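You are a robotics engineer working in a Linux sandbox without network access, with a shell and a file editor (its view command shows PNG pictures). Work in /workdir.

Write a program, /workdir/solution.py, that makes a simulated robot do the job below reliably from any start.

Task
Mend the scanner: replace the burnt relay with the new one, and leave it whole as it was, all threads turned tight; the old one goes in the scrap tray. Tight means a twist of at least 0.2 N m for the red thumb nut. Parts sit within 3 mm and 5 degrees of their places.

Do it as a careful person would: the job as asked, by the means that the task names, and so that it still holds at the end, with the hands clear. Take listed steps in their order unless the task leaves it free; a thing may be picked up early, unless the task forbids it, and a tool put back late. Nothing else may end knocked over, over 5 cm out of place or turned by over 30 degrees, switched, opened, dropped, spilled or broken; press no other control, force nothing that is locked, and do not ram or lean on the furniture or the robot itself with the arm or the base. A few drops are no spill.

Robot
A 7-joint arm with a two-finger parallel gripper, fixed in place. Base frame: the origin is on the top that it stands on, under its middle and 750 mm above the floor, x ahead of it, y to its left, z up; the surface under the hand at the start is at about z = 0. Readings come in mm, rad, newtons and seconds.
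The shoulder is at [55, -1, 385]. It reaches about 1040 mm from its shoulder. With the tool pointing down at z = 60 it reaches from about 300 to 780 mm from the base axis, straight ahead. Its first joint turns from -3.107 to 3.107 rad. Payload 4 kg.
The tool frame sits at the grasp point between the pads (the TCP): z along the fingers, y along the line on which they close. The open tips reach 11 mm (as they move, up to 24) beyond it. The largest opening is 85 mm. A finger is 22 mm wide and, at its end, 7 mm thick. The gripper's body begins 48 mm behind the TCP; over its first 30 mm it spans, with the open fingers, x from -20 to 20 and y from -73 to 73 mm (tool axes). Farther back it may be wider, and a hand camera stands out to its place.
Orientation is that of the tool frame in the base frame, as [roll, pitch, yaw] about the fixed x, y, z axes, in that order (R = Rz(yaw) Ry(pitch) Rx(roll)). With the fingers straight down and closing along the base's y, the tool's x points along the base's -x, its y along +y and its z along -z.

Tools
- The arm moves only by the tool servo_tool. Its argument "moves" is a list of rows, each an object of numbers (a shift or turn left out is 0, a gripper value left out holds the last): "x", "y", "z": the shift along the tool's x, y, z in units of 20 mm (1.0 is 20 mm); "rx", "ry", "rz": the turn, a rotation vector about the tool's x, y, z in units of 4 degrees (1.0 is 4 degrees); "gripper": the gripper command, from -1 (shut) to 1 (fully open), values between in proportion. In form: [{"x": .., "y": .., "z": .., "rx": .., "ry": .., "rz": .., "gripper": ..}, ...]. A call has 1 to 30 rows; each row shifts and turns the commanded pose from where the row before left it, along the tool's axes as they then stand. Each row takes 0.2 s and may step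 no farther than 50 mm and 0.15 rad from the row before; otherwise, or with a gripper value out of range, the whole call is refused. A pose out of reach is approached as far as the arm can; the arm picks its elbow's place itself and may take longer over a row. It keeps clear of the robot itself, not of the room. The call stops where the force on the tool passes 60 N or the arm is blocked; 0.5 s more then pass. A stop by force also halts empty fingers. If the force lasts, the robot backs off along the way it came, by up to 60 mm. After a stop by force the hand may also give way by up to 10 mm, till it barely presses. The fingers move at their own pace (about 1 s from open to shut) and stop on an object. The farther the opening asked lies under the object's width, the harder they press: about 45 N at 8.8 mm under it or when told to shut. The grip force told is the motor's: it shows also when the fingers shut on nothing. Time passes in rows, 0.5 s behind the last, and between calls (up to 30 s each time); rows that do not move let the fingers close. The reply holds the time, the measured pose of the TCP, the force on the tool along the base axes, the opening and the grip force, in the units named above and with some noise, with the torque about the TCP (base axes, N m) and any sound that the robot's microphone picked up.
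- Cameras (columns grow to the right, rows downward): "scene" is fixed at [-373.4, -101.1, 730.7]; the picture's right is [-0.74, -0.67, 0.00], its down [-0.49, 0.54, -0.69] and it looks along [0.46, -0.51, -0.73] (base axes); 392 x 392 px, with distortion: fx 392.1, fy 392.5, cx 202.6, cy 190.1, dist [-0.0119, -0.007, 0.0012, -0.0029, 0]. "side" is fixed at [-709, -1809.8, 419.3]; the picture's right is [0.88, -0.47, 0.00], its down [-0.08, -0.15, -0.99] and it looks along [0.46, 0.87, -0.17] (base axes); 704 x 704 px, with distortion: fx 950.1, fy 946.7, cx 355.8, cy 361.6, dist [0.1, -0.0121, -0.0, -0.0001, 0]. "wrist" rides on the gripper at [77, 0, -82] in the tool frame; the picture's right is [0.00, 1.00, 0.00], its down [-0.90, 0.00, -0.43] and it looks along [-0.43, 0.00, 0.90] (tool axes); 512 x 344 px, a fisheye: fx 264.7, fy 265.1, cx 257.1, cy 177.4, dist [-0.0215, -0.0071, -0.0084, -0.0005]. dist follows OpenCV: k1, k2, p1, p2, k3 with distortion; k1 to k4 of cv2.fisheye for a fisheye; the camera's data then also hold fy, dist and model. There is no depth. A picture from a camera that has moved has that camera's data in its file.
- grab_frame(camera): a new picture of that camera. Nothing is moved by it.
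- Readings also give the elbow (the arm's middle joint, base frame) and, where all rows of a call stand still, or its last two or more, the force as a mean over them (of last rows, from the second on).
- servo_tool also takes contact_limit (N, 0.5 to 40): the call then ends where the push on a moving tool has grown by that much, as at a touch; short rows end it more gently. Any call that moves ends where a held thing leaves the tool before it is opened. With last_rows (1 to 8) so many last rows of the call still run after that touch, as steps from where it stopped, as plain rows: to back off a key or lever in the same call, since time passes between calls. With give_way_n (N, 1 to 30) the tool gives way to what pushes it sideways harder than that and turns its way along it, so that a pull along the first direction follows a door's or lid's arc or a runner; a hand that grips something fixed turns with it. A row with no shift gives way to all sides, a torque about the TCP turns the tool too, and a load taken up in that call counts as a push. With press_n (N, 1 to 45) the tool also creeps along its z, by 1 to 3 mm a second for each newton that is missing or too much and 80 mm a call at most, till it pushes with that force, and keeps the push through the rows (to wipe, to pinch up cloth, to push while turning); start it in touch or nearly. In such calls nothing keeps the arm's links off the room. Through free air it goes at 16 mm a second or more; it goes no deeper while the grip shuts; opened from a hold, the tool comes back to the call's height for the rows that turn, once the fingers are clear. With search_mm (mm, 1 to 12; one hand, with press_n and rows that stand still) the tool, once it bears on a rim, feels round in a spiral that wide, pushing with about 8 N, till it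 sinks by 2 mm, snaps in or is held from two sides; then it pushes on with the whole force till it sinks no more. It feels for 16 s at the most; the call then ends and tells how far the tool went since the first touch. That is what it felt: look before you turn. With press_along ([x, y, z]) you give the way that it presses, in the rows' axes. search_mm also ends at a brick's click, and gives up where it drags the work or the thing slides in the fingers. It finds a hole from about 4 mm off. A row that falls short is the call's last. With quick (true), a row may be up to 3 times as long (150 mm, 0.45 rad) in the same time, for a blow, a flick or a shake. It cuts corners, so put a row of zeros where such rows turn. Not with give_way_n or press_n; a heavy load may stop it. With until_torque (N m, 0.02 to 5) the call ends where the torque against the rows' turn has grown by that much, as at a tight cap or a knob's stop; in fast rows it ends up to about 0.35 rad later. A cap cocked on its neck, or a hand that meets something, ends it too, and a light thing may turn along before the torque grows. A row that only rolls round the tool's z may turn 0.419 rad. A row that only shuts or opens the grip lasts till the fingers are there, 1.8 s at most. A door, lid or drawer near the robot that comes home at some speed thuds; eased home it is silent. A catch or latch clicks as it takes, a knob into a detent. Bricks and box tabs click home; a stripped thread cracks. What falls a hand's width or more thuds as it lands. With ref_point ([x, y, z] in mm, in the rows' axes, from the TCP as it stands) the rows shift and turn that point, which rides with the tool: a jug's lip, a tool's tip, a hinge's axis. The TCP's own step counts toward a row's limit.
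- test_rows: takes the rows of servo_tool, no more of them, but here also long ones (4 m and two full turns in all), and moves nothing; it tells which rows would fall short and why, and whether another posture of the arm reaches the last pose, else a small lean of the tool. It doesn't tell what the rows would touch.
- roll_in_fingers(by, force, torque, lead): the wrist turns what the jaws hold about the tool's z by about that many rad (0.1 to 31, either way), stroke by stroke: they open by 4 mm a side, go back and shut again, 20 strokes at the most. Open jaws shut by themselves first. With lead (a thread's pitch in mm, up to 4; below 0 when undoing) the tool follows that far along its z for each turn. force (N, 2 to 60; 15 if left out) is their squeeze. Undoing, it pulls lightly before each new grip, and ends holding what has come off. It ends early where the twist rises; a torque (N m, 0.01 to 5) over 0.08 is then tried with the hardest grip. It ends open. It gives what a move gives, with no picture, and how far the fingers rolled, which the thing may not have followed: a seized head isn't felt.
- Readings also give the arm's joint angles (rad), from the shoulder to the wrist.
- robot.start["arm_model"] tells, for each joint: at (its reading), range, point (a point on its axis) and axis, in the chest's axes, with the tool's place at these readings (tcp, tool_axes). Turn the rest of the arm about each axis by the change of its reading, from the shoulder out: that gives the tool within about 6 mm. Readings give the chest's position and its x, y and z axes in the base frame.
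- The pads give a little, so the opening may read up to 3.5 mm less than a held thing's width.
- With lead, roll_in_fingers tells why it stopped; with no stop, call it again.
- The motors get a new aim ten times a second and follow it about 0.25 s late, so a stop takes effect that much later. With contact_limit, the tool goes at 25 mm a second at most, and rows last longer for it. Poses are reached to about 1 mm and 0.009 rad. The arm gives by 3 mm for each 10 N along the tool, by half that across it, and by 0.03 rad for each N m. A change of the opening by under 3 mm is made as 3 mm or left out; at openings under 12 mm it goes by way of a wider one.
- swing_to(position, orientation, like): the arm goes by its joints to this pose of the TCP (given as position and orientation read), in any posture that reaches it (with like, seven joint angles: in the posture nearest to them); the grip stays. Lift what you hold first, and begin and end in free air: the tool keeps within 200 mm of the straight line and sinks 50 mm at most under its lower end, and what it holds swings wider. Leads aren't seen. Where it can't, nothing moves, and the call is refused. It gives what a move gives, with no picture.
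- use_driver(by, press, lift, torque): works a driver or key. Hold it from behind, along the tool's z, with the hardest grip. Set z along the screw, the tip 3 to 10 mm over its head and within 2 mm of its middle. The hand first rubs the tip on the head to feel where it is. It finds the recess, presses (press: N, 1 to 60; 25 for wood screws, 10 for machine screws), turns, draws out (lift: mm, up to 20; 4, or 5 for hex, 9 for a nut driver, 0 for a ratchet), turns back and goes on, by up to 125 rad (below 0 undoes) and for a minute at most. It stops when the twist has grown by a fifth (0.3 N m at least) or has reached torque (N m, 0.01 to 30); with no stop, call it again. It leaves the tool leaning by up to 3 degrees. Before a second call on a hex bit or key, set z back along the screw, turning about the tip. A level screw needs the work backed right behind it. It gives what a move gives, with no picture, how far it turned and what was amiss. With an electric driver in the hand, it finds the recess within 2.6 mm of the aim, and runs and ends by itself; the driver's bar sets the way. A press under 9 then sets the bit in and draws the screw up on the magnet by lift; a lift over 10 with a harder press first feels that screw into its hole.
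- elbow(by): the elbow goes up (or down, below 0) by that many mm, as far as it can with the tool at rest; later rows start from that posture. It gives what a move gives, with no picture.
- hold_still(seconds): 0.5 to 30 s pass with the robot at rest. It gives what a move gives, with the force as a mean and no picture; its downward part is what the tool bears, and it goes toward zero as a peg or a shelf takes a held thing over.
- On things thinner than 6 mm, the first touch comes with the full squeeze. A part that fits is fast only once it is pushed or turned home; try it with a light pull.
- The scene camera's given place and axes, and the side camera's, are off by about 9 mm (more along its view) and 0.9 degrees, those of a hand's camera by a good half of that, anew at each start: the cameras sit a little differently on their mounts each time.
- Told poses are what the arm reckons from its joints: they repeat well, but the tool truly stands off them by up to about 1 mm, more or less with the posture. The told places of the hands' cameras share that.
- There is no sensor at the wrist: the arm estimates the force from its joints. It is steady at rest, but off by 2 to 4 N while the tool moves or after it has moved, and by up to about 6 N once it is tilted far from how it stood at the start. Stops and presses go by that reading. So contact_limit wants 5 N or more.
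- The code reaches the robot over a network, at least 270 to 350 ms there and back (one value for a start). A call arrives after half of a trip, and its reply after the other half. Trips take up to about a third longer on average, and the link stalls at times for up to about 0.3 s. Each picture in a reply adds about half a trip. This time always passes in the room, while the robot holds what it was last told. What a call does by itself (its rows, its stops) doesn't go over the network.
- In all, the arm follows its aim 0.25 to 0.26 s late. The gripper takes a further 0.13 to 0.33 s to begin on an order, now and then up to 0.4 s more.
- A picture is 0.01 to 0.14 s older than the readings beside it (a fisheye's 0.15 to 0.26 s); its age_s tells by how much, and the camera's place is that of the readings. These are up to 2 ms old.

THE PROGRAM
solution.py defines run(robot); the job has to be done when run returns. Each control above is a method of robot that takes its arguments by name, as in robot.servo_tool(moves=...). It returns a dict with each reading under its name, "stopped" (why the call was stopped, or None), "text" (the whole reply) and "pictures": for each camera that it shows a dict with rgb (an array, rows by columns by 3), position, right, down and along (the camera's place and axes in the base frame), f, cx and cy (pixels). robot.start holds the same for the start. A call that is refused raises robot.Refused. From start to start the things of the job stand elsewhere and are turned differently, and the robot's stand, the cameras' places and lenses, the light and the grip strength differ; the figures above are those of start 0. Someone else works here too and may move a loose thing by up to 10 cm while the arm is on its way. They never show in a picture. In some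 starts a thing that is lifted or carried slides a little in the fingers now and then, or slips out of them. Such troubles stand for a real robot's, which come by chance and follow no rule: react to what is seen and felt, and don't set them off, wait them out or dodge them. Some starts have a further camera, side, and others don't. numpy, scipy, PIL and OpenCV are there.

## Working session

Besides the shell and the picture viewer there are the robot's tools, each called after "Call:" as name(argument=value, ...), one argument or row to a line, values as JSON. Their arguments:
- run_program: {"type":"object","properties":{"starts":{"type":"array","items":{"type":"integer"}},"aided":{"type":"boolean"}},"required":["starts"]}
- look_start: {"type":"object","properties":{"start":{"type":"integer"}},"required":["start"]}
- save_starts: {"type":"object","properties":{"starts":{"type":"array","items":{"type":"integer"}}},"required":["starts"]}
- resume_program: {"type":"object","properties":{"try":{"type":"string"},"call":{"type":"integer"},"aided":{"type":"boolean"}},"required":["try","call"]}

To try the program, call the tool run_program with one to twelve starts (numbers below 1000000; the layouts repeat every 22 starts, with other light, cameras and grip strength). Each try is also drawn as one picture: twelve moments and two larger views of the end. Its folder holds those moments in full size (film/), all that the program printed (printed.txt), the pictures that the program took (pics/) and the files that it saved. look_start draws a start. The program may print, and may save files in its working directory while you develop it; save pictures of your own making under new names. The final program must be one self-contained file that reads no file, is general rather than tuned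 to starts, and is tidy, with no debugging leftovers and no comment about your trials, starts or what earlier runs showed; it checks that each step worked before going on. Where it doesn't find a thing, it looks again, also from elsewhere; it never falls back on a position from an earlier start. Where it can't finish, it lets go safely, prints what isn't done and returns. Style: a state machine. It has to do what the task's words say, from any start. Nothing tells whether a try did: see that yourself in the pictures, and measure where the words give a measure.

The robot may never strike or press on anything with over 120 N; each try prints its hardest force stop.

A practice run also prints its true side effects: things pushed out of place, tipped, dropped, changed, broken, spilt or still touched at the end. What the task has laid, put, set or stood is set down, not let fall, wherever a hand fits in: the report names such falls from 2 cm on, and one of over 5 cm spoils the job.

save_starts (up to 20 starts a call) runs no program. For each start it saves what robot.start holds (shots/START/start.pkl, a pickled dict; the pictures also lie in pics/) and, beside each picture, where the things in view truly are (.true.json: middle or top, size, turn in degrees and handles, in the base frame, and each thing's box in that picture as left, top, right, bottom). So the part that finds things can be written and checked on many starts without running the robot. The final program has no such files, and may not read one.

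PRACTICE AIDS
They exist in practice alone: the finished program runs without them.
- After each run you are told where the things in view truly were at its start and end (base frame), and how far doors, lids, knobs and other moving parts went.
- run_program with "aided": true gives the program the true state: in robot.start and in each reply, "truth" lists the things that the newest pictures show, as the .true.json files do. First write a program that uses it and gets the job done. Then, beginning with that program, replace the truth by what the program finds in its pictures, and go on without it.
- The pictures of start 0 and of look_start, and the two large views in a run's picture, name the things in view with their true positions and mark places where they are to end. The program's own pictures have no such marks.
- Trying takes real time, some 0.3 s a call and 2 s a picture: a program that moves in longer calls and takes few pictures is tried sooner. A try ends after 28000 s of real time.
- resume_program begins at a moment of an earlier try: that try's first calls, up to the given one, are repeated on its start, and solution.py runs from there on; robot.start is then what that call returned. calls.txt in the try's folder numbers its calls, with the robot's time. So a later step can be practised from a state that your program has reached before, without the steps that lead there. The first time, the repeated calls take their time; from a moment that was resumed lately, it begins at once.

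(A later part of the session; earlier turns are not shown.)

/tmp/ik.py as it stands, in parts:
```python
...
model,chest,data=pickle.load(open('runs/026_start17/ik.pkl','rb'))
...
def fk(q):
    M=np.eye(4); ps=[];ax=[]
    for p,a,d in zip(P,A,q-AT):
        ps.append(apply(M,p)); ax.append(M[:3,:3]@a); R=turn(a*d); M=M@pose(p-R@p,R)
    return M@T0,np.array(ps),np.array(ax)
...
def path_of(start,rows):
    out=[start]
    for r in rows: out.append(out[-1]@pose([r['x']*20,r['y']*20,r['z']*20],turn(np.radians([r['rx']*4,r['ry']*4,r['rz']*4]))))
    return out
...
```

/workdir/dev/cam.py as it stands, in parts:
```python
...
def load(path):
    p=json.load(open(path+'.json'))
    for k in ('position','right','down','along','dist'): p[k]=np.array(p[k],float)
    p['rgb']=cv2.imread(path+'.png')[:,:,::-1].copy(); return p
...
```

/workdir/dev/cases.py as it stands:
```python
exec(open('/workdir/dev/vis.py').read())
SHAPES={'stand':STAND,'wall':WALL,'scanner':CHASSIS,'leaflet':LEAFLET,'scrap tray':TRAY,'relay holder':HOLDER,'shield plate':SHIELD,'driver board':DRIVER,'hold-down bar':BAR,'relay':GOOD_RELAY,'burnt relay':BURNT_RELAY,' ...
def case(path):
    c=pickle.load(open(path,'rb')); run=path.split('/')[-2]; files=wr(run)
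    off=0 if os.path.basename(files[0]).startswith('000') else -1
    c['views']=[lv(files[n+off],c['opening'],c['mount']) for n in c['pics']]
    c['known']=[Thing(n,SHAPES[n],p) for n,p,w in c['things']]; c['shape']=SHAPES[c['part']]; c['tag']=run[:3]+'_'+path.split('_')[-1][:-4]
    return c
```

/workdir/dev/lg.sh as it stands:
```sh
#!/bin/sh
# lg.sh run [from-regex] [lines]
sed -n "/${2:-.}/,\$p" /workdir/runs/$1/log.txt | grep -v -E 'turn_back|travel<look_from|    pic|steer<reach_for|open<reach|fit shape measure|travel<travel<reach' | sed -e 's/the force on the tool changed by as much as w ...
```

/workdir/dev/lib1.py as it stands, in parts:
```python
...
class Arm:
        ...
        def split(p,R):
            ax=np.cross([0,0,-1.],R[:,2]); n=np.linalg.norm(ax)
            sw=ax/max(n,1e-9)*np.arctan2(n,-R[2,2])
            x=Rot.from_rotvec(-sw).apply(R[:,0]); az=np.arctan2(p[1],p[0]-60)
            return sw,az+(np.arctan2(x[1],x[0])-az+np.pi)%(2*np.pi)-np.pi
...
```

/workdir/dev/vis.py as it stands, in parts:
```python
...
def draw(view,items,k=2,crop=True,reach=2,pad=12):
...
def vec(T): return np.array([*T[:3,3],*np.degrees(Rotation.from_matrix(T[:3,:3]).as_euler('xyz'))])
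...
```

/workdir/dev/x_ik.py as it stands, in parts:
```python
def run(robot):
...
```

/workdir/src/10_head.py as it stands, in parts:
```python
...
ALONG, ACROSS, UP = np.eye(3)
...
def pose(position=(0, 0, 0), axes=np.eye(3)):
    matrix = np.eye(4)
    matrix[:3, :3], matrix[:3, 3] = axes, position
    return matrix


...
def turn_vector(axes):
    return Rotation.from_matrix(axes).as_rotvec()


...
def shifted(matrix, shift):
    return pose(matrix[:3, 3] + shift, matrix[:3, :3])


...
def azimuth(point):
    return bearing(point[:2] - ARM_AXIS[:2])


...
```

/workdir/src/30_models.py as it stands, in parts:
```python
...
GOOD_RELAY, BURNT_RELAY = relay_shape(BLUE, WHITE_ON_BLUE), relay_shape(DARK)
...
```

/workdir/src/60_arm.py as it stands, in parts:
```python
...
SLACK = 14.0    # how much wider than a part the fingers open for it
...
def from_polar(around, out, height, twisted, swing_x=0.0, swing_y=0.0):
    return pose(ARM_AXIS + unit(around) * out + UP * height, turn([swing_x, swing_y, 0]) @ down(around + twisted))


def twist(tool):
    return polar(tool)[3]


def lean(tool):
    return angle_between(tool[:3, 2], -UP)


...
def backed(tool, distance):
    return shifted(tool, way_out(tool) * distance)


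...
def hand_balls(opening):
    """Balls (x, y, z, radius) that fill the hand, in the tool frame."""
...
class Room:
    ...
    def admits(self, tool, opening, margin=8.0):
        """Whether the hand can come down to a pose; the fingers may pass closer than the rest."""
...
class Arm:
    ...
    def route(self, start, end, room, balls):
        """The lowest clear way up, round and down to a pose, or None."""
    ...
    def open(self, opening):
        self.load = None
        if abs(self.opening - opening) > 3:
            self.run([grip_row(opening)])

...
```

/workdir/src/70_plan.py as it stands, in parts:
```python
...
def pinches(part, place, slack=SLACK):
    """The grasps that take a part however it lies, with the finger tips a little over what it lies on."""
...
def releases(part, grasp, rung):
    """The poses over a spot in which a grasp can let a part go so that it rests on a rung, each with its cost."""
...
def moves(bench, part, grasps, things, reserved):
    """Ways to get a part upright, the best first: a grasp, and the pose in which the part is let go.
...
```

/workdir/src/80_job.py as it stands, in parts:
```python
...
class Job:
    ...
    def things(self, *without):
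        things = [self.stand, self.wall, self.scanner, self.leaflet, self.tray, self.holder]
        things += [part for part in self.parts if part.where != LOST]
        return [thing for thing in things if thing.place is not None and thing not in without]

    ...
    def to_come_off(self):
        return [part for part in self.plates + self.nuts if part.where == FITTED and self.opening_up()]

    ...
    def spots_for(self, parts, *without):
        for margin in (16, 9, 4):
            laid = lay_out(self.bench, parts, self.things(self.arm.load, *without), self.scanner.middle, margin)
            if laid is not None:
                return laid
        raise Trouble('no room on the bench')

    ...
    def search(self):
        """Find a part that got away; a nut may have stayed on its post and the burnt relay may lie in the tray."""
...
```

View /tmp/a.png

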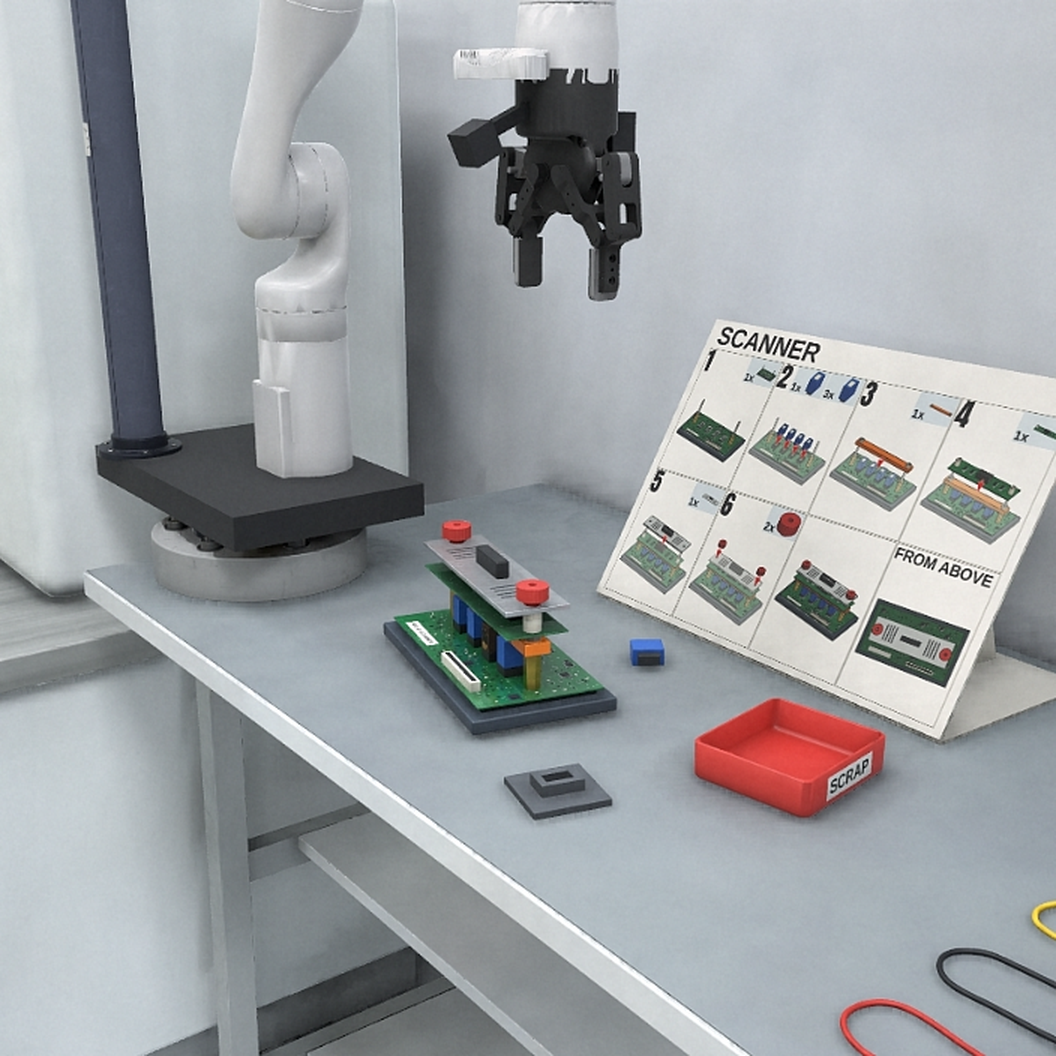

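```bash
cd /workdir && cat > dev/offline.py <<'EOF'
exec(open('/workdir/dev/cases.py').read())
import time
def offline(run, index):
    """a Job as it stood at a logged state, without a robot"""
    n=int(run.split('start')[1])
    class R:
        start=pickle.load(open(f'/workdir/shots/{n if os.path.exists(f"/workdir/shots/{n}") else n%22}/start.pkl','rb')); Refused=KeyError
    g=dict(globals()); g['_pickle']=pickle; exec(open('/workdir/dev/resume.py').read(),g)
    job=g['revive'](R,run,index); job.arm.can_follow=lambda *a: True
    return job
EOF
cat > /tmp/d.py <<'EOF'
exec(open('/workdir/dev/offline.py').read())
job=offline('025_start17',10); part=job.new
part.place=pose([108.25,-571.77,31.1],Rotation.from_euler('xyz',[179.66,0.19,165.64],degrees=True).as_matrix())
job.arm.tool=from_polar(azimuth(np.array([62,-533.])),533,120,-135)
room=job.room()
grasps=[g for slack in (SLACK,SLACK/2) for g in pinches(part,part.place,slack) if room.admits(part.place@g.tool,g.opening)]
for g in grasps: print(f'w{g.width} op{g.opening} lean {lean(part.place@g.tool):.0f} tw {twist(part.place@g.tool):.0f}',[len(list(releases(part,g,r))) for r in part.kind.ladder])
room=job.room(part); arm=job.arm
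for k,(g,goal) in enumerate(itertools.islice(moves(job.bench,part,grasps,job.things(part),job.spots_for(job.to_come_off(),part)),12)):
    take,put,balls=part.place@g.tool,goal@g.tool,hand_balls(g.opening)
    print(k,f'w{g.width} lean {lean(take):.0f} tw {twist(take):.0f} -> lean {lean(put):.0f} tw {twist(put):.0f}',vec(goal),arm.route(arm.tool,backed(take,50),room,balls) is not None,arm.route(shifted(take,UP*45),shifted(put,UP*45),room,balls) is not None)
EOF
python /tmp/d.py 2>&1 | tail -70; grep -n 'pic .*measure_in_hand' runs/025_start17/log.txt | head -4
```

```text
w27.8 op41.8 lean 30 tw -109 [0, 1, 0, 2]
w27.8 op41.8 lean 30 tw -109 [0, 1, 0, 2]
w27.8 op41.8 lean 15 tw -109 [0, 0, 0, 2]
w27.8 op41.8 lean 15 tw -109 [0, 0, 0, 2]
w27.8 op41.8 lean 15 tw -109 [0, 0, 0, 2]
w27.8 op41.8 lean 0 tw -109 [0, 0, 0, 2]
w27.8 op41.8 lean 0 tw -109 [0, 0, 0, 2]
w27.8 op41.8 lean 15 tw -109 [0, 0, 0, 2]
w27.8 op41.8 lean 15 tw -109 [0, 0, 0, 2]
w27.8 op41.8 lean 15 tw -109 [0, 0, 0, 2]
w27.8 op41.8 lean 30 tw -110 [0, 0, 0, 2]
w27.8 op41.8 lean 30 tw -110 [0, 0, 0, 2]
w27.8 op41.8 lean 30 tw 70 [0, 1, 0, 2]
w27.8 op41.8 lean 15 tw 71 [0, 0, 0, 2]
w27.8 op41.8 lean 15 tw 71 [0, 0, 0, 2]
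w27.8 op41.8 lean 15 tw 71 [0, 0, 0, 2]
w27.8 op41.8 lean 0 tw 71 [0, 0, 0, 2]
w27.8 op41.8 lean 0 tw 71 [0, 0, 0, 2]
w27.8 op41.8 lean 15 tw 71 [0, 0, 0, 2]
w27.8 op41.8 lean 15 tw 71 [0, 0, 0, 2]
w27.8 op41.8 lean 15 tw 71 [0, 0, 0, 2]
w27.8 op41.8 lean 30 tw 71 [0, 0, 0, 2]
w27.8 op41.8 lean 30 tw 71 [0, 0, 0, 2]
w15.9 op29.9 lean 15 tw -19 [0, 0, 0, 2]
w15.9 op29.9 lean 15 tw -19 [0, 0, 0, 2]
w15.9 op29.9 lean 15 tw -19 [0, 0, 0, 2]
w15.9 op29.9 lean 0 tw -19 [0, 0, 0, 2]
w15.9 op29.9 lean 0 tw -19 [0, 0, 0, 2]
w15.9 op29.9 lean 0 tw -19 [0, 0, 0, 2]
w15.9 op29.9 lean 15 tw -19 [0, 0, 0, 2]
w15.9 op29.9 lean 15 tw -19 [0, 0, 0, 2]
w15.9 op29.9 lean 15 tw -19 [0, 0, 0, 2]
w15.9 op29.9 lean 30 tw -19 [0, 0, 0, 2]
w15.9 op29.9 lean 30 tw -19 [0, 0, 0, 2]
w15.9 op29.9 lean 30 tw -19 [0, 0, 0, 2]
w27.8 op34.8 lean 30 tw -109 [0, 1, 0, 2]
w27.8 op34.8 lean 15 tw -109 [0, 0, 0, 2]
w27.8 op34.8 lean 15 tw -109 [0, 0, 0, 2]
w27.8 op34.8 lean 0 tw -109 [0, 0, 0, 2]
w27.8 op34.8 lean 0 tw -109 [0, 0, 0, 2]
w27.8 op34.8 lean 15 tw -109 [0, 0, 0, 2]
w27.8 op34.8 lean 15 tw -109 [0, 0, 0, 2]
w27.8 op34.8 lean 30 tw -110 [0, 0, 0, 2]
w27.8 op34.8 lean 30 tw 70 [0, 1, 0, 2]
w27.8 op34.8 lean 15 tw 71 [0, 0, 0, 2]
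w27.8 op34.8 lean 15 tw 71 [0, 0, 0, 2]
w27.8 op34.8 lean 0 tw 71 [0, 0, 0, 2]
w27.8 op34.8 lean 0 tw 71 [0, 0, 0, 2]
w27.8 op34.8 lean 15 tw 71 [0, 0, 0, 2]
w27.8 op34.8 lean 15 tw 71 [0, 0, 0, 2]
w27.8 op34.8 lean 30 tw 71 [0, 0, 0, 2]
w15.9 op22.9 lean 15 tw -19 [0, 0, 0, 2]
w15.9 op22.9 lean 15 tw -19 [0, 0, 0, 2]
w15.9 op22.9 lean 0 tw -19 [0, 0, 0, 2]
w15.9 op22.9 lean 0 tw -19 [0, 0, 0, 2]
w15.9 op22.9 lean 15 tw -19 [0, 0, 0, 2]
w15.9 op22.9 lean 15 tw -19 [0, 0, 0, 2]
w15.9 op22.9 lean 30 tw -19 [0, 0, 0, 2]
0 w27.8 lean 30 tw 70 -> lean 60 tw 139 [ 146.49 -444.45   15.5   -59.95   90.      0.  ] True True
1 w15.9 lean 0 tw -19 -> lean 0 tw -8 [ 132.   -500.     31.    180.      0.    179.95] True True
2 w15.9 lean 0 tw -19 -> lean 0 tw -14 [ 180.   -500.     31.    180.      0.    179.95] True True
3 w15.9 lean 0 tw -19 -> lean 0 tw -26 [ 156.   -500.     31.    180.      0.    164.95] True True
4 w15.9 lean 0 tw -19 -> lean 0 tw -23 [ 132.   -524.     31.    180.      0.    164.95] True True
5 w15.9 lean 0 tw -19 -> lean 0 tw -11 [ 156.   -500.     31.   -180.      0.    179.95] True True
6 w15.9 lean 0 tw -19 -> lean 0 tw -23 [ 132.   -524.     31.    180.      0.    164.95] True True
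7 w15.9 lean 0 tw -19 -> lean 0 tw -23 [ 132.   -548.     31.    180.      0.    164.95] True True
8 w15.9 lean 0 tw -19 -> lean 0 tw 3 [ 156.   -452.     31.   -180.      0.   -165.05] True True
9 w15.9 lean 0 tw -19 -> lean 0 tw -8 [ 132.   -500.     31.    180.      0.    179.95] True True
10 w15.9 lean 0 tw -19 -> lean 0 tw -14 [ 180.   -500.     31.    180.      0.    179.95] True True
11 w15.9 lean 0 tw -19 -> lean 0 tw -26 [ 156.   -500.     31.    180.      0.    164.95] True True
127:    pic 31 measure_in_hand<set_down<leave_on_bench op27.9
158:    pic 38 measure_in_hand<set_down<leave_on_bench op27.9
167:    pic 39 measure_in_hand<set_down<leave_on_bench op27.9
198:    pic 46 measure_in_hand<set_down<leave_on_bench op27.9
```

```bash
cd /workdir && cat > /tmp/d.py <<'EOF'
exec(open('/workdir/dev/offline.py').read())
fs=wr('025_start17'); print(fs[0],fs[38])
mount=pickle.load(open('runs/025_start17/states.pkl','rb'))[0][2]
ims=[]
for n,pl in ((31,[106.86,-571.36,76.05,179.53,0.32,-15.36]),(38,[155.81,-498.69,76.33,179.81,0.05,-60.02]),(38,[149.26,-486.8,69.52,-179.95,-18.97,-60.02]),(39,[55.52,-547.22,65.5,179.77,-80.55,-179.9])):
    v=lv(fs[n-(0 if os.path.basename(fs[0]).startswith('000') else 1)],27.9,mount); P=pose(pl[:3],Rotation.from_euler('xyz',pl[3:],degrees=True).as_matrix())
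    im=draw(v,[(GOOD_RELAY,P)],k=3,crop=False); ims.append(im[450:1000,480:1060])
cv2.imwrite('/tmp/a.png',np.hstack(ims))
EOF
python /tmp/d.py
```

```text
/workdir/runs/025_start17/pics/000_wrist.png /workdir/runs/025_start17/pics/147_wrist.png
```

View /tmp/a.png

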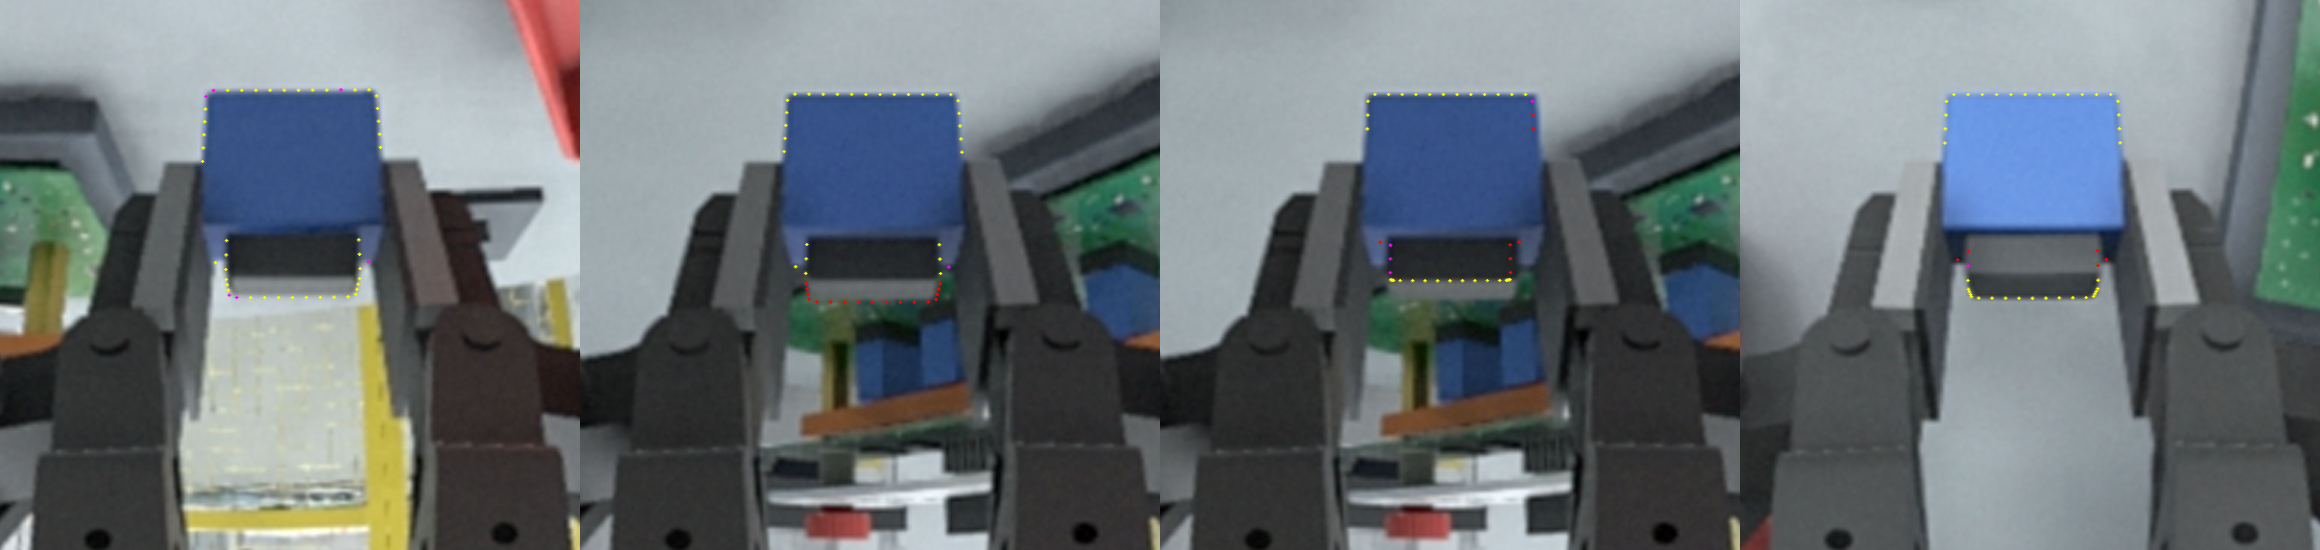

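```bash
cd /workdir && python - <<'EOF'
import glob,re,numpy as np
for f in sorted(glob.glob('runs/0[12][0-9]_*/log.txt')):
    if f[5:8] not in('016','020','025'): continue
    L=open(f).read().split('\n')
    for i,l in enumerate(L):
        m=re.match(r'\s+in hand (.*) ok=(\w+) q([\d.]+) d\[(.*?)\] \[(.*?)\]',l)
        if m:
            d=np.array(m[4].split(),float); r=np.array(m[5].split(),float)
            if np.abs(d).max()>2.5 or np.abs(r).max()>3 or m[2]=='False':
                q0=re.search(r'(\S+) q([\d.]+)',L[i-1])
                print(f[5:-8],m[1][:14],m[2],q0[1][16:28],'q',q0[2],'->',m[3],d.round(1),r.round(1))
EOF
```

```text
016_start11 new relay True set_down<lea q 0.63 -> 0.81 [-5.1  0.3  7.9] [ 0.3 -8.  -0.4]
016_start2 new relay True mount q 0.62 -> 0.76 [-1.2 -0.   4. ] [ 0.1  3.3 -0.1]
016_start5 new relay True set_down<lea q 0.92 -> 0.99 [-1.3 -0.1  0.8] [ 0. 15.  0.]
016_start6 new relay True set_down<lea q 0.75 -> 0.82 [-3.7 -0.7  0.6] [-0.1 -2.3  0. ]
016_start8 new relay True set_down<lea q 0.55 -> 0.85 [-3.4  0.1  3.3] [-0.   0.8  0. ]
020_start15 new relay True set_down<lea q 0.81 -> 0.87 [ 0.   0.2 -1.1] [ 0.   7.9 -0. ]
020_start15 shield plate True set_down<lea q 0.62 -> 0.91 [0.1 0.4 4.2] [ 0.1 -0.3 -0.1]
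020_start16 first thumb nu True mount q 0.00 -> 0.90 [-3.5  0.1 -1.7] [ 0.  -0.5  0. ]
020_start17 new relay True set_down<lea q 0.84 -> 0.91 [-3.3 -0.7  2.2] [-0.2 -1.2  0.1]
020_start17 driver board False mount q 0.33 -> 0.17 [0. 0. 0.] [0. 0. 0.]
020_start17 driver board False mount q 0.33 -> 0.07 [0. 0. 0.] [0. 0. 0.]
020_start17 driver board False set_down<lea q 0.10 -> 0.08 [0. 0. 0.] [0. 0. 0.]
020_start17 driver board True mount q 0.45 -> 0.61 [ 0.4 -0.4  2.8] [ 0.1 -0.3 -0.1]
020_start17 second thumb n True set_down<lea q 0.52 -> 0.84 [ 1.   0.1 -3.7] [-0.  -3.3  0. ]
020_start18 new relay True set_down<lea q 0.49 -> 0.94 [-1.3 -0.2  6.9] [-0.   2.3  0.1]
020_start18 first thumb nu True mount q 0.57 -> 0.97 [-0.8 -0.  -3.1] [-0. -1. -0.]
020_start19 new relay True set_down<lea q 0.80 -> 0.84 [-2.7 -0.3  1. ] [ 0.  -0.6 -0.1]
020_start21 new relay True set_down<lea q 0.85 -> 0.90 [-2.7 -0.2  1.1] [ 0.  -0.7 -0. ]
020_start33 new relay True set_down<lea q 0.40 -> 0.87 [-3.2 -0.1  6.6] [-0.1 -5.2  0.1]
025_start17 new relay True set_down<lea q 0.58 -> 0.76 [-9.5 -0.2 12.7] [-0. 19. -0.]
025_start17 new relay True set_down<lea q 0.36 -> 0.87 [ 6.3  0.1 -9.6] [-0.  -9.4  0. ]
025_start2 first thumb nu True set_down<lea q 0.95 -> 0.98 [-3.  -0.7  1.3] [-0.2 -1.  -0. ]
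025_start2 shield plate True set_down<lea q 0.43 -> 0.94 [-0.3  0.4  7.2] [ 0.2 -0.4 -0.1]
```

```bash
cd /workdir && dev/lg.sh 025_start2 '== park shield' 22 210; echo; dev/lg.sh 025_start34 '== mount new relay' 42 260
```

```text
== park shield plate
 454 set_down<leave_on_bench<park [460.8 197.5 74.3] tw4 ln0.4 F[-1.5, 1.5, -0.6] Tz-0.01 op11.9 g47.7 q3=-0.312 
 fit SHIELD measure_in_hand<set_down<leave_on_bench q0.90 d[ 0.18 -1.28 0. 0.12 -0.2 0.17] at [ 460.23 198. 44.9 0.01 0.09 -149.47]
 in hand shield plate ok=True q0.90 d[-0.18 -1.29 0. ] [-0.12 -0.2 -0.17] now [-0.38 -0.61 29.4 ] at [ 460.23 198. 44.9 0.01 0.09 -149.47]
 457 feel<lower<set_down [460.6 196.3 36.9] tw4 ln0.4 F[-0.7, 1.3, 0.1] Tz-0.03 op11.9 g47.3 q3=-0.255 stopped in row 10: TOUCH row's line, as far along as the tool got
 458 feel<lower<set_down [460.6 196.1 36.9] tw4 ln0.4 F[-1.0, -0.2, 0.7] Tz0.04 op11.9 g47.9 q3=-0.253 stopped in row 2: TOUCH row's line, as far along as the tool got
!! park: the shield plate is not borne at the height of the bench
 460 feel<draw_up<back_off [460.2 195.6 57.5] tw4 ln0.2 F[-0.8, 0.8, -1.4] Tz0.01 op11.9 g48.0 q3=-0.279 
== park shield plate
 463 set_down<leave_on_bench<park [580.7 163.8 73.6] tw27 ln0.4 F[-1.2, 0.1, -0.3] Tz0.05 op11.9 g47.9 q3=-0.435 
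 fit SHIELD measure_in_hand<set_down<leave_on_bench q0.43 d[-0.53 -1.1 0.01 -0.03 -0.85 0.08] at [ 579.63 165.3 44.21 -0.02 -0.76 -135.29]
 in hand shield plate ok=True q0.94 d[-0.29 0.4 7.15] [ 0.16 -0.35 -0.09] now [-0.68 -0.21 36.55] at [ 580.1 163.7 37.04 -0.15 -0.26 -135.29]
 471 feel<lower<set_down [580.8 163.8 36.6] tw28 ln0.4 F[-2.6, -0.7, 5.1] Tz0.04 op11.9 g47.3 q3=-0.403 stopped in row 10: TOUCH row's line, as far along as the tool got
 472 open<let_go<leave_on_bench [580.9 163.7 36.6] tw28 ln0.4 F[-1.7, 0.2, 0.3] Tz0.06 op27.3 g0.0 q3=-0.403 
 474 leave_on_bench<park [581.3 163.3 82.4] tw28 ln0.4 F[-2.1, 0.6, 0.0] Tz-0.01 op27.3 g0.1 q3=-0.436 
== lift_off driver board
 477 look_from<scanner_views<measure_scanner [394. 294.5 170.1] tw-8 ln0.1 F[-1.5, -0.4, 0.1] Tz0.01 op27.3 g0.1 q3=-0.426 
 479 reach_for<lift_off [394. 295.2 148. ] tw-8 ln0.2 F[-1.5, 1.0, 0.7] Tz-0.02 op27.3 g0.1 q3=-0.401 
 fit shape make_sure_of<reach_for<lift_off q0.78 d[0.36 0.29 0. 0. 0. 0.07] at [ 393.88 294.51 0. 0. 0. -146.13]
 484 feel<lower<reach_for [394.4 295.4 103.1] tw-8 ln0.2 F[-0.9, 0.5, 1.2] Tz-0.19 op36.0 g0.0 q3=-0.342 
 487 take<lift_off [394.1 295.3 99.6] tw-8 ln0.5 F[-0.8, 0.5, 0.7] Tz-0.21 op22.0 g47.6 q3=-0.325 
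 490 feel<draw_up<lift_off [393.3 295.3 142.4] tw-8 ln0.5 F[-0.8, 0.2, -0.5] Tz-0.15 op22.0 g48.0 q3=-0.375 

== mount new relay
 937 look_from<scanner_views<measure_scanner [417.3 147. 170. ] tw49 ln0.2 F[1.9, 1.7, 0.2] Tz0.07 op28.1 g41.9 q3=-0.625 
 940 mount [422.7 163.1 101.3] tw48 ln0.5 F[1.7, -0.5, 3.4] Tz0.17 op28.1 g42.0 q3=-0.48 
 fit GOOD_RELAY measure_in_hand<mount q0.79 d[ 0.74 -0.23 -0. 0.03 0.38 -0.08] at [ 422.21 163.12 65.8 -0.2 0.5 -108.36]
 in hand new relay ok=True q0.79 d[-0.74 -0.23 -0. ] [-0.03 0.38 0.08] now [-0.28 -0.2 35.5 ] at [ 422.21 163.12 65.8 -0.2 0.5 -108.36]
 942 feel<lower<mount [423.1 164.5 73.6] tw48 ln0.4 F[0.1, 0.8, 2.0] Tz0.18 op28.1 g42.1 q3=-0.41 
 943 steer<mount [424.2 164.2 71.6] tw48 ln0.3 F[2.0, 0.4, 2.1] Tz0.1 op28.1 g42.0 q3=-0.407 
 944 steer<mount [422.9 164.4 71.7] tw48 ln0.3 F[0.2, -0.8, 1.3] Tz0.11 op28.1 g42.1 q3=-0.407 
 945 steer<mount [423.9 164.2 69.5] tw48 ln0.3 F[1.8, 0.3, -0.6] Tz0.1 op28.1 g41.6 q3=-0.4 
 946 steer<mount [423.2 164.1 68.5] tw48 ln0.3 F[1.0, 0.4, 0.9] Tz0.07 op28.1 g41.8 q3=-0.396 
 948 steer<mount [423.6 163.9 69.5] tw48 ln0.7 F[1.8, -0.8, 0.7] Tz0.06 op28.1 g41.7 q3=-0.408 
 949 steer<mount [423.5 164.1 69.1] tw48 ln0.2 F[2.4, 1.2, -0.5] Tz0.08 op28.1 g41.6 q3=-0.393 
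 950 feel<lower<mount [423. 163.3 65.8] tw48 ln0.3 F[1.1, -1.0, 2.1] Tz0.11 op28.1 g41.3 q3=-0.386 stopped in row 3: TOUCH row's line, as far along as the tool got
 952 feel<lower<mount [423.9 163.4 65. ] tw48 ln0.8 F[0.2, -2.6, 4.4] Tz0.03 op28.1 g41.5 q3=-0.401 stopped in row 2: TOUCH row's line, as far along as the tool got
 954 press<mount [423.2 163.5 64. ] tw48 ln0.4 F[-4.3, -4.2, 20.4] Tz0.06 op28.1 g42.1 q3=-0.382 
 971 wiggle_in<mount [423.3 163.2 61.7] tw47 ln0.6 F[-1.6, 0.9, 4.8] Tz0.13 op28.1 g42.0 q3=-0.379 the tool went since the first touch: [0.0, -0.2, -2.0]
 fit GOOD_RELAY measure_in_hand<mount q0.75 d[-0.2 0.02 -0. -0.01 0.41 0.09] at [ 422.72 163.24 26.2 -0.38 0.57 -108.91]
 in hand new relay ok=True q0.75 d[0.2 0.02 0. ] [ 0.01 0.41 -0.09] now [-0.08 -0.18 35.5 ] at [ 422.72 163.24 26.2 -0.38 0.57 -108.91]
!! mount: the new relay did not go down to its seat
 976 feel<draw_up<back_off [424.5 163. 149.1] tw47 ln0.6 F[0.7, -0.3, 1.4] Tz-0.01 op28.1 g41.1 q3=-0.565 
== mount new relay
 978 look_from<scanner_views<measure_scanner [416.4 147.1 169.8] tw49 ln0.3 F[1.7, -1.1, 0.6] Tz0.12 op28.1 g41.6 q3=-0.595 
 981 mount [423.5 164.5 101.1] tw47 ln0.5 F[0.6, -0.9, 3.0] Tz0.09 op28.1 g42.1 q3=-0.45 
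 fit GOOD_RELAY measure_in_hand<mount q0.81 d[ 0.2 0.11 0. -0.04 -0.05 -0.03] at [ 423.19 163.97 65.6 0.1 0.12 -108.48]
 in hand new relay ok=True q0.81 d[-0.2 0.11 -0. ] [ 0.04 -0.05 0.03] now [-0.28 -0.07 35.5 ] at [ 423.19 163.97 65.6 0.1 0.12 -108.48]
 984 feel<lower<mount [423.8 164.7 74.3] tw48 ln0.5 F[0.0, -1.0, -0.1] Tz0.22 op28.1 g41.8 q3=-0.389 
 985 steer<mount [423. 164.6 72.3] tw48 ln0.8 F[-0.7, 0.8, 2.7] Tz0.12 op28.1 g42.1 q3=-0.394 
 986 steer<mount [423.3 164.7 71.2] tw47 ln0.8 F[1.5, -0.5, 0.2] Tz0.11 op28.1 g41.7 q3=-0.372 
 987 steer<mount [423.2 164.1 68.8] tw47 ln0.8 F[2.1, -1.6, 0.7] Tz0.16 op28.1 g41.6 q3=-0.386 
 988 steer<mount [424.3 164.8 69. ] tw47 ln0.4 F[1.4, -1.9, 0.7] Tz0.23 op28.1 g41.7 q3=-0.375 
 989 steer<mount [423.2 164.5 69. ] tw47 ln0.4 F[1.6, -0.8, 1.5] Tz0.18 op28.1 g41.9 q3=-0.374 
 990 steer<mount [423.3 164.6 68.9] tw48 ln1.1 F[1.0, -0.7, 2.1] Tz0.1 op28.1 g41.7 q3=-0.38 
 992 feel<lower<mount [423.6 163.8 64.6] tw48 ln1.0 F[-0.1, -1.3, 3.5] Tz0.04 op28.1 g41.7 q3=-0.374 stopped in row 3: TOUCH row's line, as far along as the tool got
 994 feel<lower<mount [423.2 163.9 64.6] tw47 ln0.8 F[1.0, 0.5, 3.0] Tz-0.04 op28.1 g42.0 q3=-0.358 stopped in row 2: TOUCH row's line, as far along as the tool got
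 996 press<mount [423.1 163.6 58.8] tw47 ln0.3 F[-3.6, -4.7, 22.8] Tz0.11 op28.1 g41.7 q3=-0.346 heard: snap
 fit GOOD_RELAY measure_in_hand<mount q0.77 d[-0.42 0.02 -0. -0.01 0.11 0.06] at [ 423.05 163.57 23.3 0.21 0.46 -108.48]
 in hand new relay ok=True q0.77 d[0.42 0.02 0. ] [ 0.01 0.11 -0.06] now [ 0.14 -0.05 35.5 ] at [ 423.05 163.57 23.3 0.21 0.46 -108.48]
 999 open<let_go<mount [423.1 163.4 58.8] tw48 ln0.3 F[0.7, -1.6, 0.8] Tz0.12 op43.7 g0.2 q3=-0.347 
 1000 check_seat [423.2 164.5 79.8] tw47 ln0.3 F[1.5, 1.7, 0.3] Tz0.1 op43.7 g0.0 q3=-0.396 
 1003 look_from<scanner_views<measure_scanner [418.1 146.5 170.5] tw49 ln0.4 F[1.1, -0.3, 0.7] Tz-0.02 op43.7 g0.1 q3=-0.585 
 1007 look_from<scanner_views<measure_scanner [417.3 147.2 170.4] tw-41 ln0.2 F[0.0, 0.3, 1.2] Tz0.1 op43.7 g0.0 q3=-0.159 
 fit GOOD_RELAY height_over_seat<check_seat q0.95 d[ 0.24 -0.26 0.58 0. 0. -0.15] at [423.2 164.15 24.08 0. 0. 71.55]
```

```bash
cd /workdir && cat > /tmp/ik3.py <<'EOF'
exec(open('/tmp/ik.py').read().split("if __name__")[0])
RG=np.array(model['range'])
def track(q,path,margin,sub=2,damp=1e-3):
    q=np.array(q); out=[]
    for t in path:
        for _ in range(sub):
            T,ps,ax=fk(q); J=np.vstack([np.cross(ax,T[:3,3]-ps).T/1000,ax.T])
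            e=np.concatenate([(t[:3,3]-T[:3,3])/1000,turn_vector(t[:3,:3]@T[:3,:3].T)])
            n=q+np.linalg.lstsq(J,e,rcond=1e-3)[0]
            free=(n>RG[:,0]+margin)&(n<RG[:,1]-margin)
            q=n if free.all() else q+np.linalg.lstsq(J*free,e,rcond=1e-3)[0]
        out.append(q)
    return out
for margin in (0,0.05):
  errs=[]
  for start,rows,q0,q1,el,T,text in data:
    qs=np.array(track(q0,path_of(start,rows),margin)); F,ps,_=fk(np.array(q1))
    e=np.linalg.norm(fk(qs[-1])[1][3]-ps[3]); errs.append(e)
    if e>12: print('   ',round(e),np.array(q0),np.array(q1),qs[-1])
  print(margin,np.sort(errs)[-12:].round())
EOF
python /tmp/ik3.py
```

```text
    15 [-3.06  0.38 -0.34  2.32 -1.04  0.5   2.21] [-2.21  0.98  0.92  1.4  -0.79  1.17 -1.35] [-2.24  0.95  0.85  1.4  -0.74  1.13 -1.37]
    24 [-2.74  0.57 -0.75  2.02  0.56  0.77  1.25] [-3.06  0.75 -0.1   1.4  -0.41  1.24  1.92] [-3.05  0.8  -0.01  1.29 -0.47  1.33  1.93]
    228 [-3.06  0.75 -0.1   1.4  -0.41  1.24  1.92] [-3.03  0.76 -0.06  1.41 -0.44  1.28  1.93] [-2.99  1.31 -0.17  0.64 -0.44  1.82  1.78]
    19 [-3.03  0.76 -0.06  1.41 -0.44  1.28  1.93] [-1.79  0.54  0.7   2.05 -0.53  0.73 -0.29] [-1.86  0.52  0.6   2.05 -0.44  0.7  -0.38]
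    39 [-2.25  0.71  0.3   1.78  0.1   0.89 -1.31] [-2.96  0.98 -0.07  1.22 -0.28  1.58  0.95] [-3.05  1.03 -0.19  1.17 -0.23  1.62  1.  ]
    178 [-2.25  0.79  0.37  1.29 -0.29  1.12 -0.4 ] [-2.19  0.65  1.06  2.52 -1.86  0.89  1.2 ] [-2.93  0.45  0.01  2.5  -2.36  0.39  1.7 ]
    59 [-1.92  0.53  0.7   2.11  0.38  0.26 -1.5 ] [-3.05  0.83 -0.05  1.5  -0.79  0.94 -0.09] [-3.04  0.97  0.06  1.3  -0.92  1.17 -0.05]
    13 [-3.05  0.83 -0.05  1.5  -0.79  0.94 -0.09] [-2.52  0.79  0.34  1.47 -0.29  0.93 -0.26] [-2.57  0.79  0.26  1.47 -0.23  0.92 -0.3 ]
    31 [-3.02  0.82  0.18  1.47 -0.65  1.41 -0.86] [-2.51  0.48  0.36  2.14 -0.31  0.57 -0.07] [-2.67  0.47  0.15  2.13 -0.13  0.55 -0.25]
    18 [-2.08  1.13 -0.03  0.66  0.45  1.86  0.56] [-2.97  0.52 -0.36  2.18  0.38  0.5   1.72] [-3.05  0.54 -0.47  2.18  0.49  0.52  1.62]
    24 [-2.39  0.86  0.24  1.35 -0.23  0.96 -0.35] [-2.96  0.71  0.04  1.54 -0.54  1.32  1.28] [-3.05  0.72 -0.11  1.53 -0.46  1.29  1.21]
    17 [-2.96  0.71  0.04  1.54 -0.54  1.32  1.28] [-2.09  0.75  0.34  1.93  0.51  0.82  1.39] [-2.14  0.73  0.26  1.93  0.58  0.84  1.33]
0 [ 13.  15.  17.  18.  19.  24.  24.  31.  39.  59. 178. 228.]
    14 [-2.79  0.82 -0.62  1.58  0.25  0.87  1.43] [-3.06  0.38 -0.34  2.32 -1.04  0.5   2.21] [-2.98  0.36 -0.23  2.31 -1.07  0.54  2.22]
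    20 [-3.06  0.38 -0.34  2.32 -1.04  0.5   2.21] [-2.21  0.98  0.92  1.4  -0.79  1.17 -1.35] [-2.25  0.94  0.83  1.4  -0.72  1.12 -1.38]
    31 [-2.74  0.57 -0.75  2.02  0.56  0.77  1.25] [-3.06  0.75 -0.1   1.4  -0.41  1.24  1.92] [-3.    0.8   0.09  1.29 -0.53  1.35  1.97]
    239 [-3.06  0.75 -0.1   1.4  -0.41  1.24  1.92] [-3.03  0.76 -0.06  1.41 -0.44  1.28  1.93] [-3.06  1.34 -0.46  0.63 -0.2   1.79  1.68]
    23 [-3.03  0.76 -0.06  1.41 -0.44  1.28  1.93] [-1.79  0.54  0.7   2.05 -0.53  0.73 -0.29] [-1.88  0.51  0.57  2.05 -0.43  0.7  -0.4 ]
    23 [-2.25  0.71  0.3   1.78  0.1   0.89 -1.31] [-2.96  0.98 -0.07  1.22 -0.28  1.58  0.95] [-3.    1.02 -0.08  1.17 -0.3   1.64  1.05]
    805 [-2.25  0.79  0.37  1.29 -0.29  1.12 -0.4 ] [-2.19  0.65  1.06  2.52 -1.86  0.89  1.2 ] [ -4.04   2.87  -3.33   2.46  10.76   0.33 -11.83]
    319 [-2.19  0.65  1.06  2.52 -1.86  0.89  1.2 ] [-2.04  0.74  0.66  1.58 -0.98  1.13  2.06] [-7.17  7.1   8.7   3.2  -0.76 13.48  2.68]
    64 [-1.92  0.53  0.7   2.11  0.38  0.26 -1.5 ] [-3.05  0.83 -0.05  1.5  -0.79  0.94 -0.09] [-2.99  0.97  0.16  1.3  -0.99  1.22 -0.02]
    28 [-3.05  0.83 -0.05  1.5  -0.79  0.94 -0.09] [-2.52  0.79  0.34  1.47 -0.29  0.93 -0.26] [-2.61  0.78  0.18  1.46 -0.16  0.91 -0.36]
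    45 [-3.02  0.82  0.18  1.47 -0.65  1.41 -0.86] [-2.51  0.48  0.36  2.14 -0.31  0.57 -0.07] [-2.75  0.47  0.05  2.13 -0.04  0.55 -0.34]
    12 [-2.39  0.86  0.24  1.35 -0.23  0.96 -0.35] [-2.96  0.71  0.04  1.54 -0.54  1.32  1.28] [-3.    0.71 -0.03  1.53 -0.5   1.31  1.25]
    17 [-2.96  0.71  0.04  1.54 -0.54  1.32  1.28] [-2.09  0.75  0.34  1.93  0.51  0.82  1.39] [-2.14  0.73  0.26  1.93  0.58  0.84  1.33]
0.05 [ 14.  17.  20.  23.  23.  28.  31.  45.  64. 239. 319. 805.]
```

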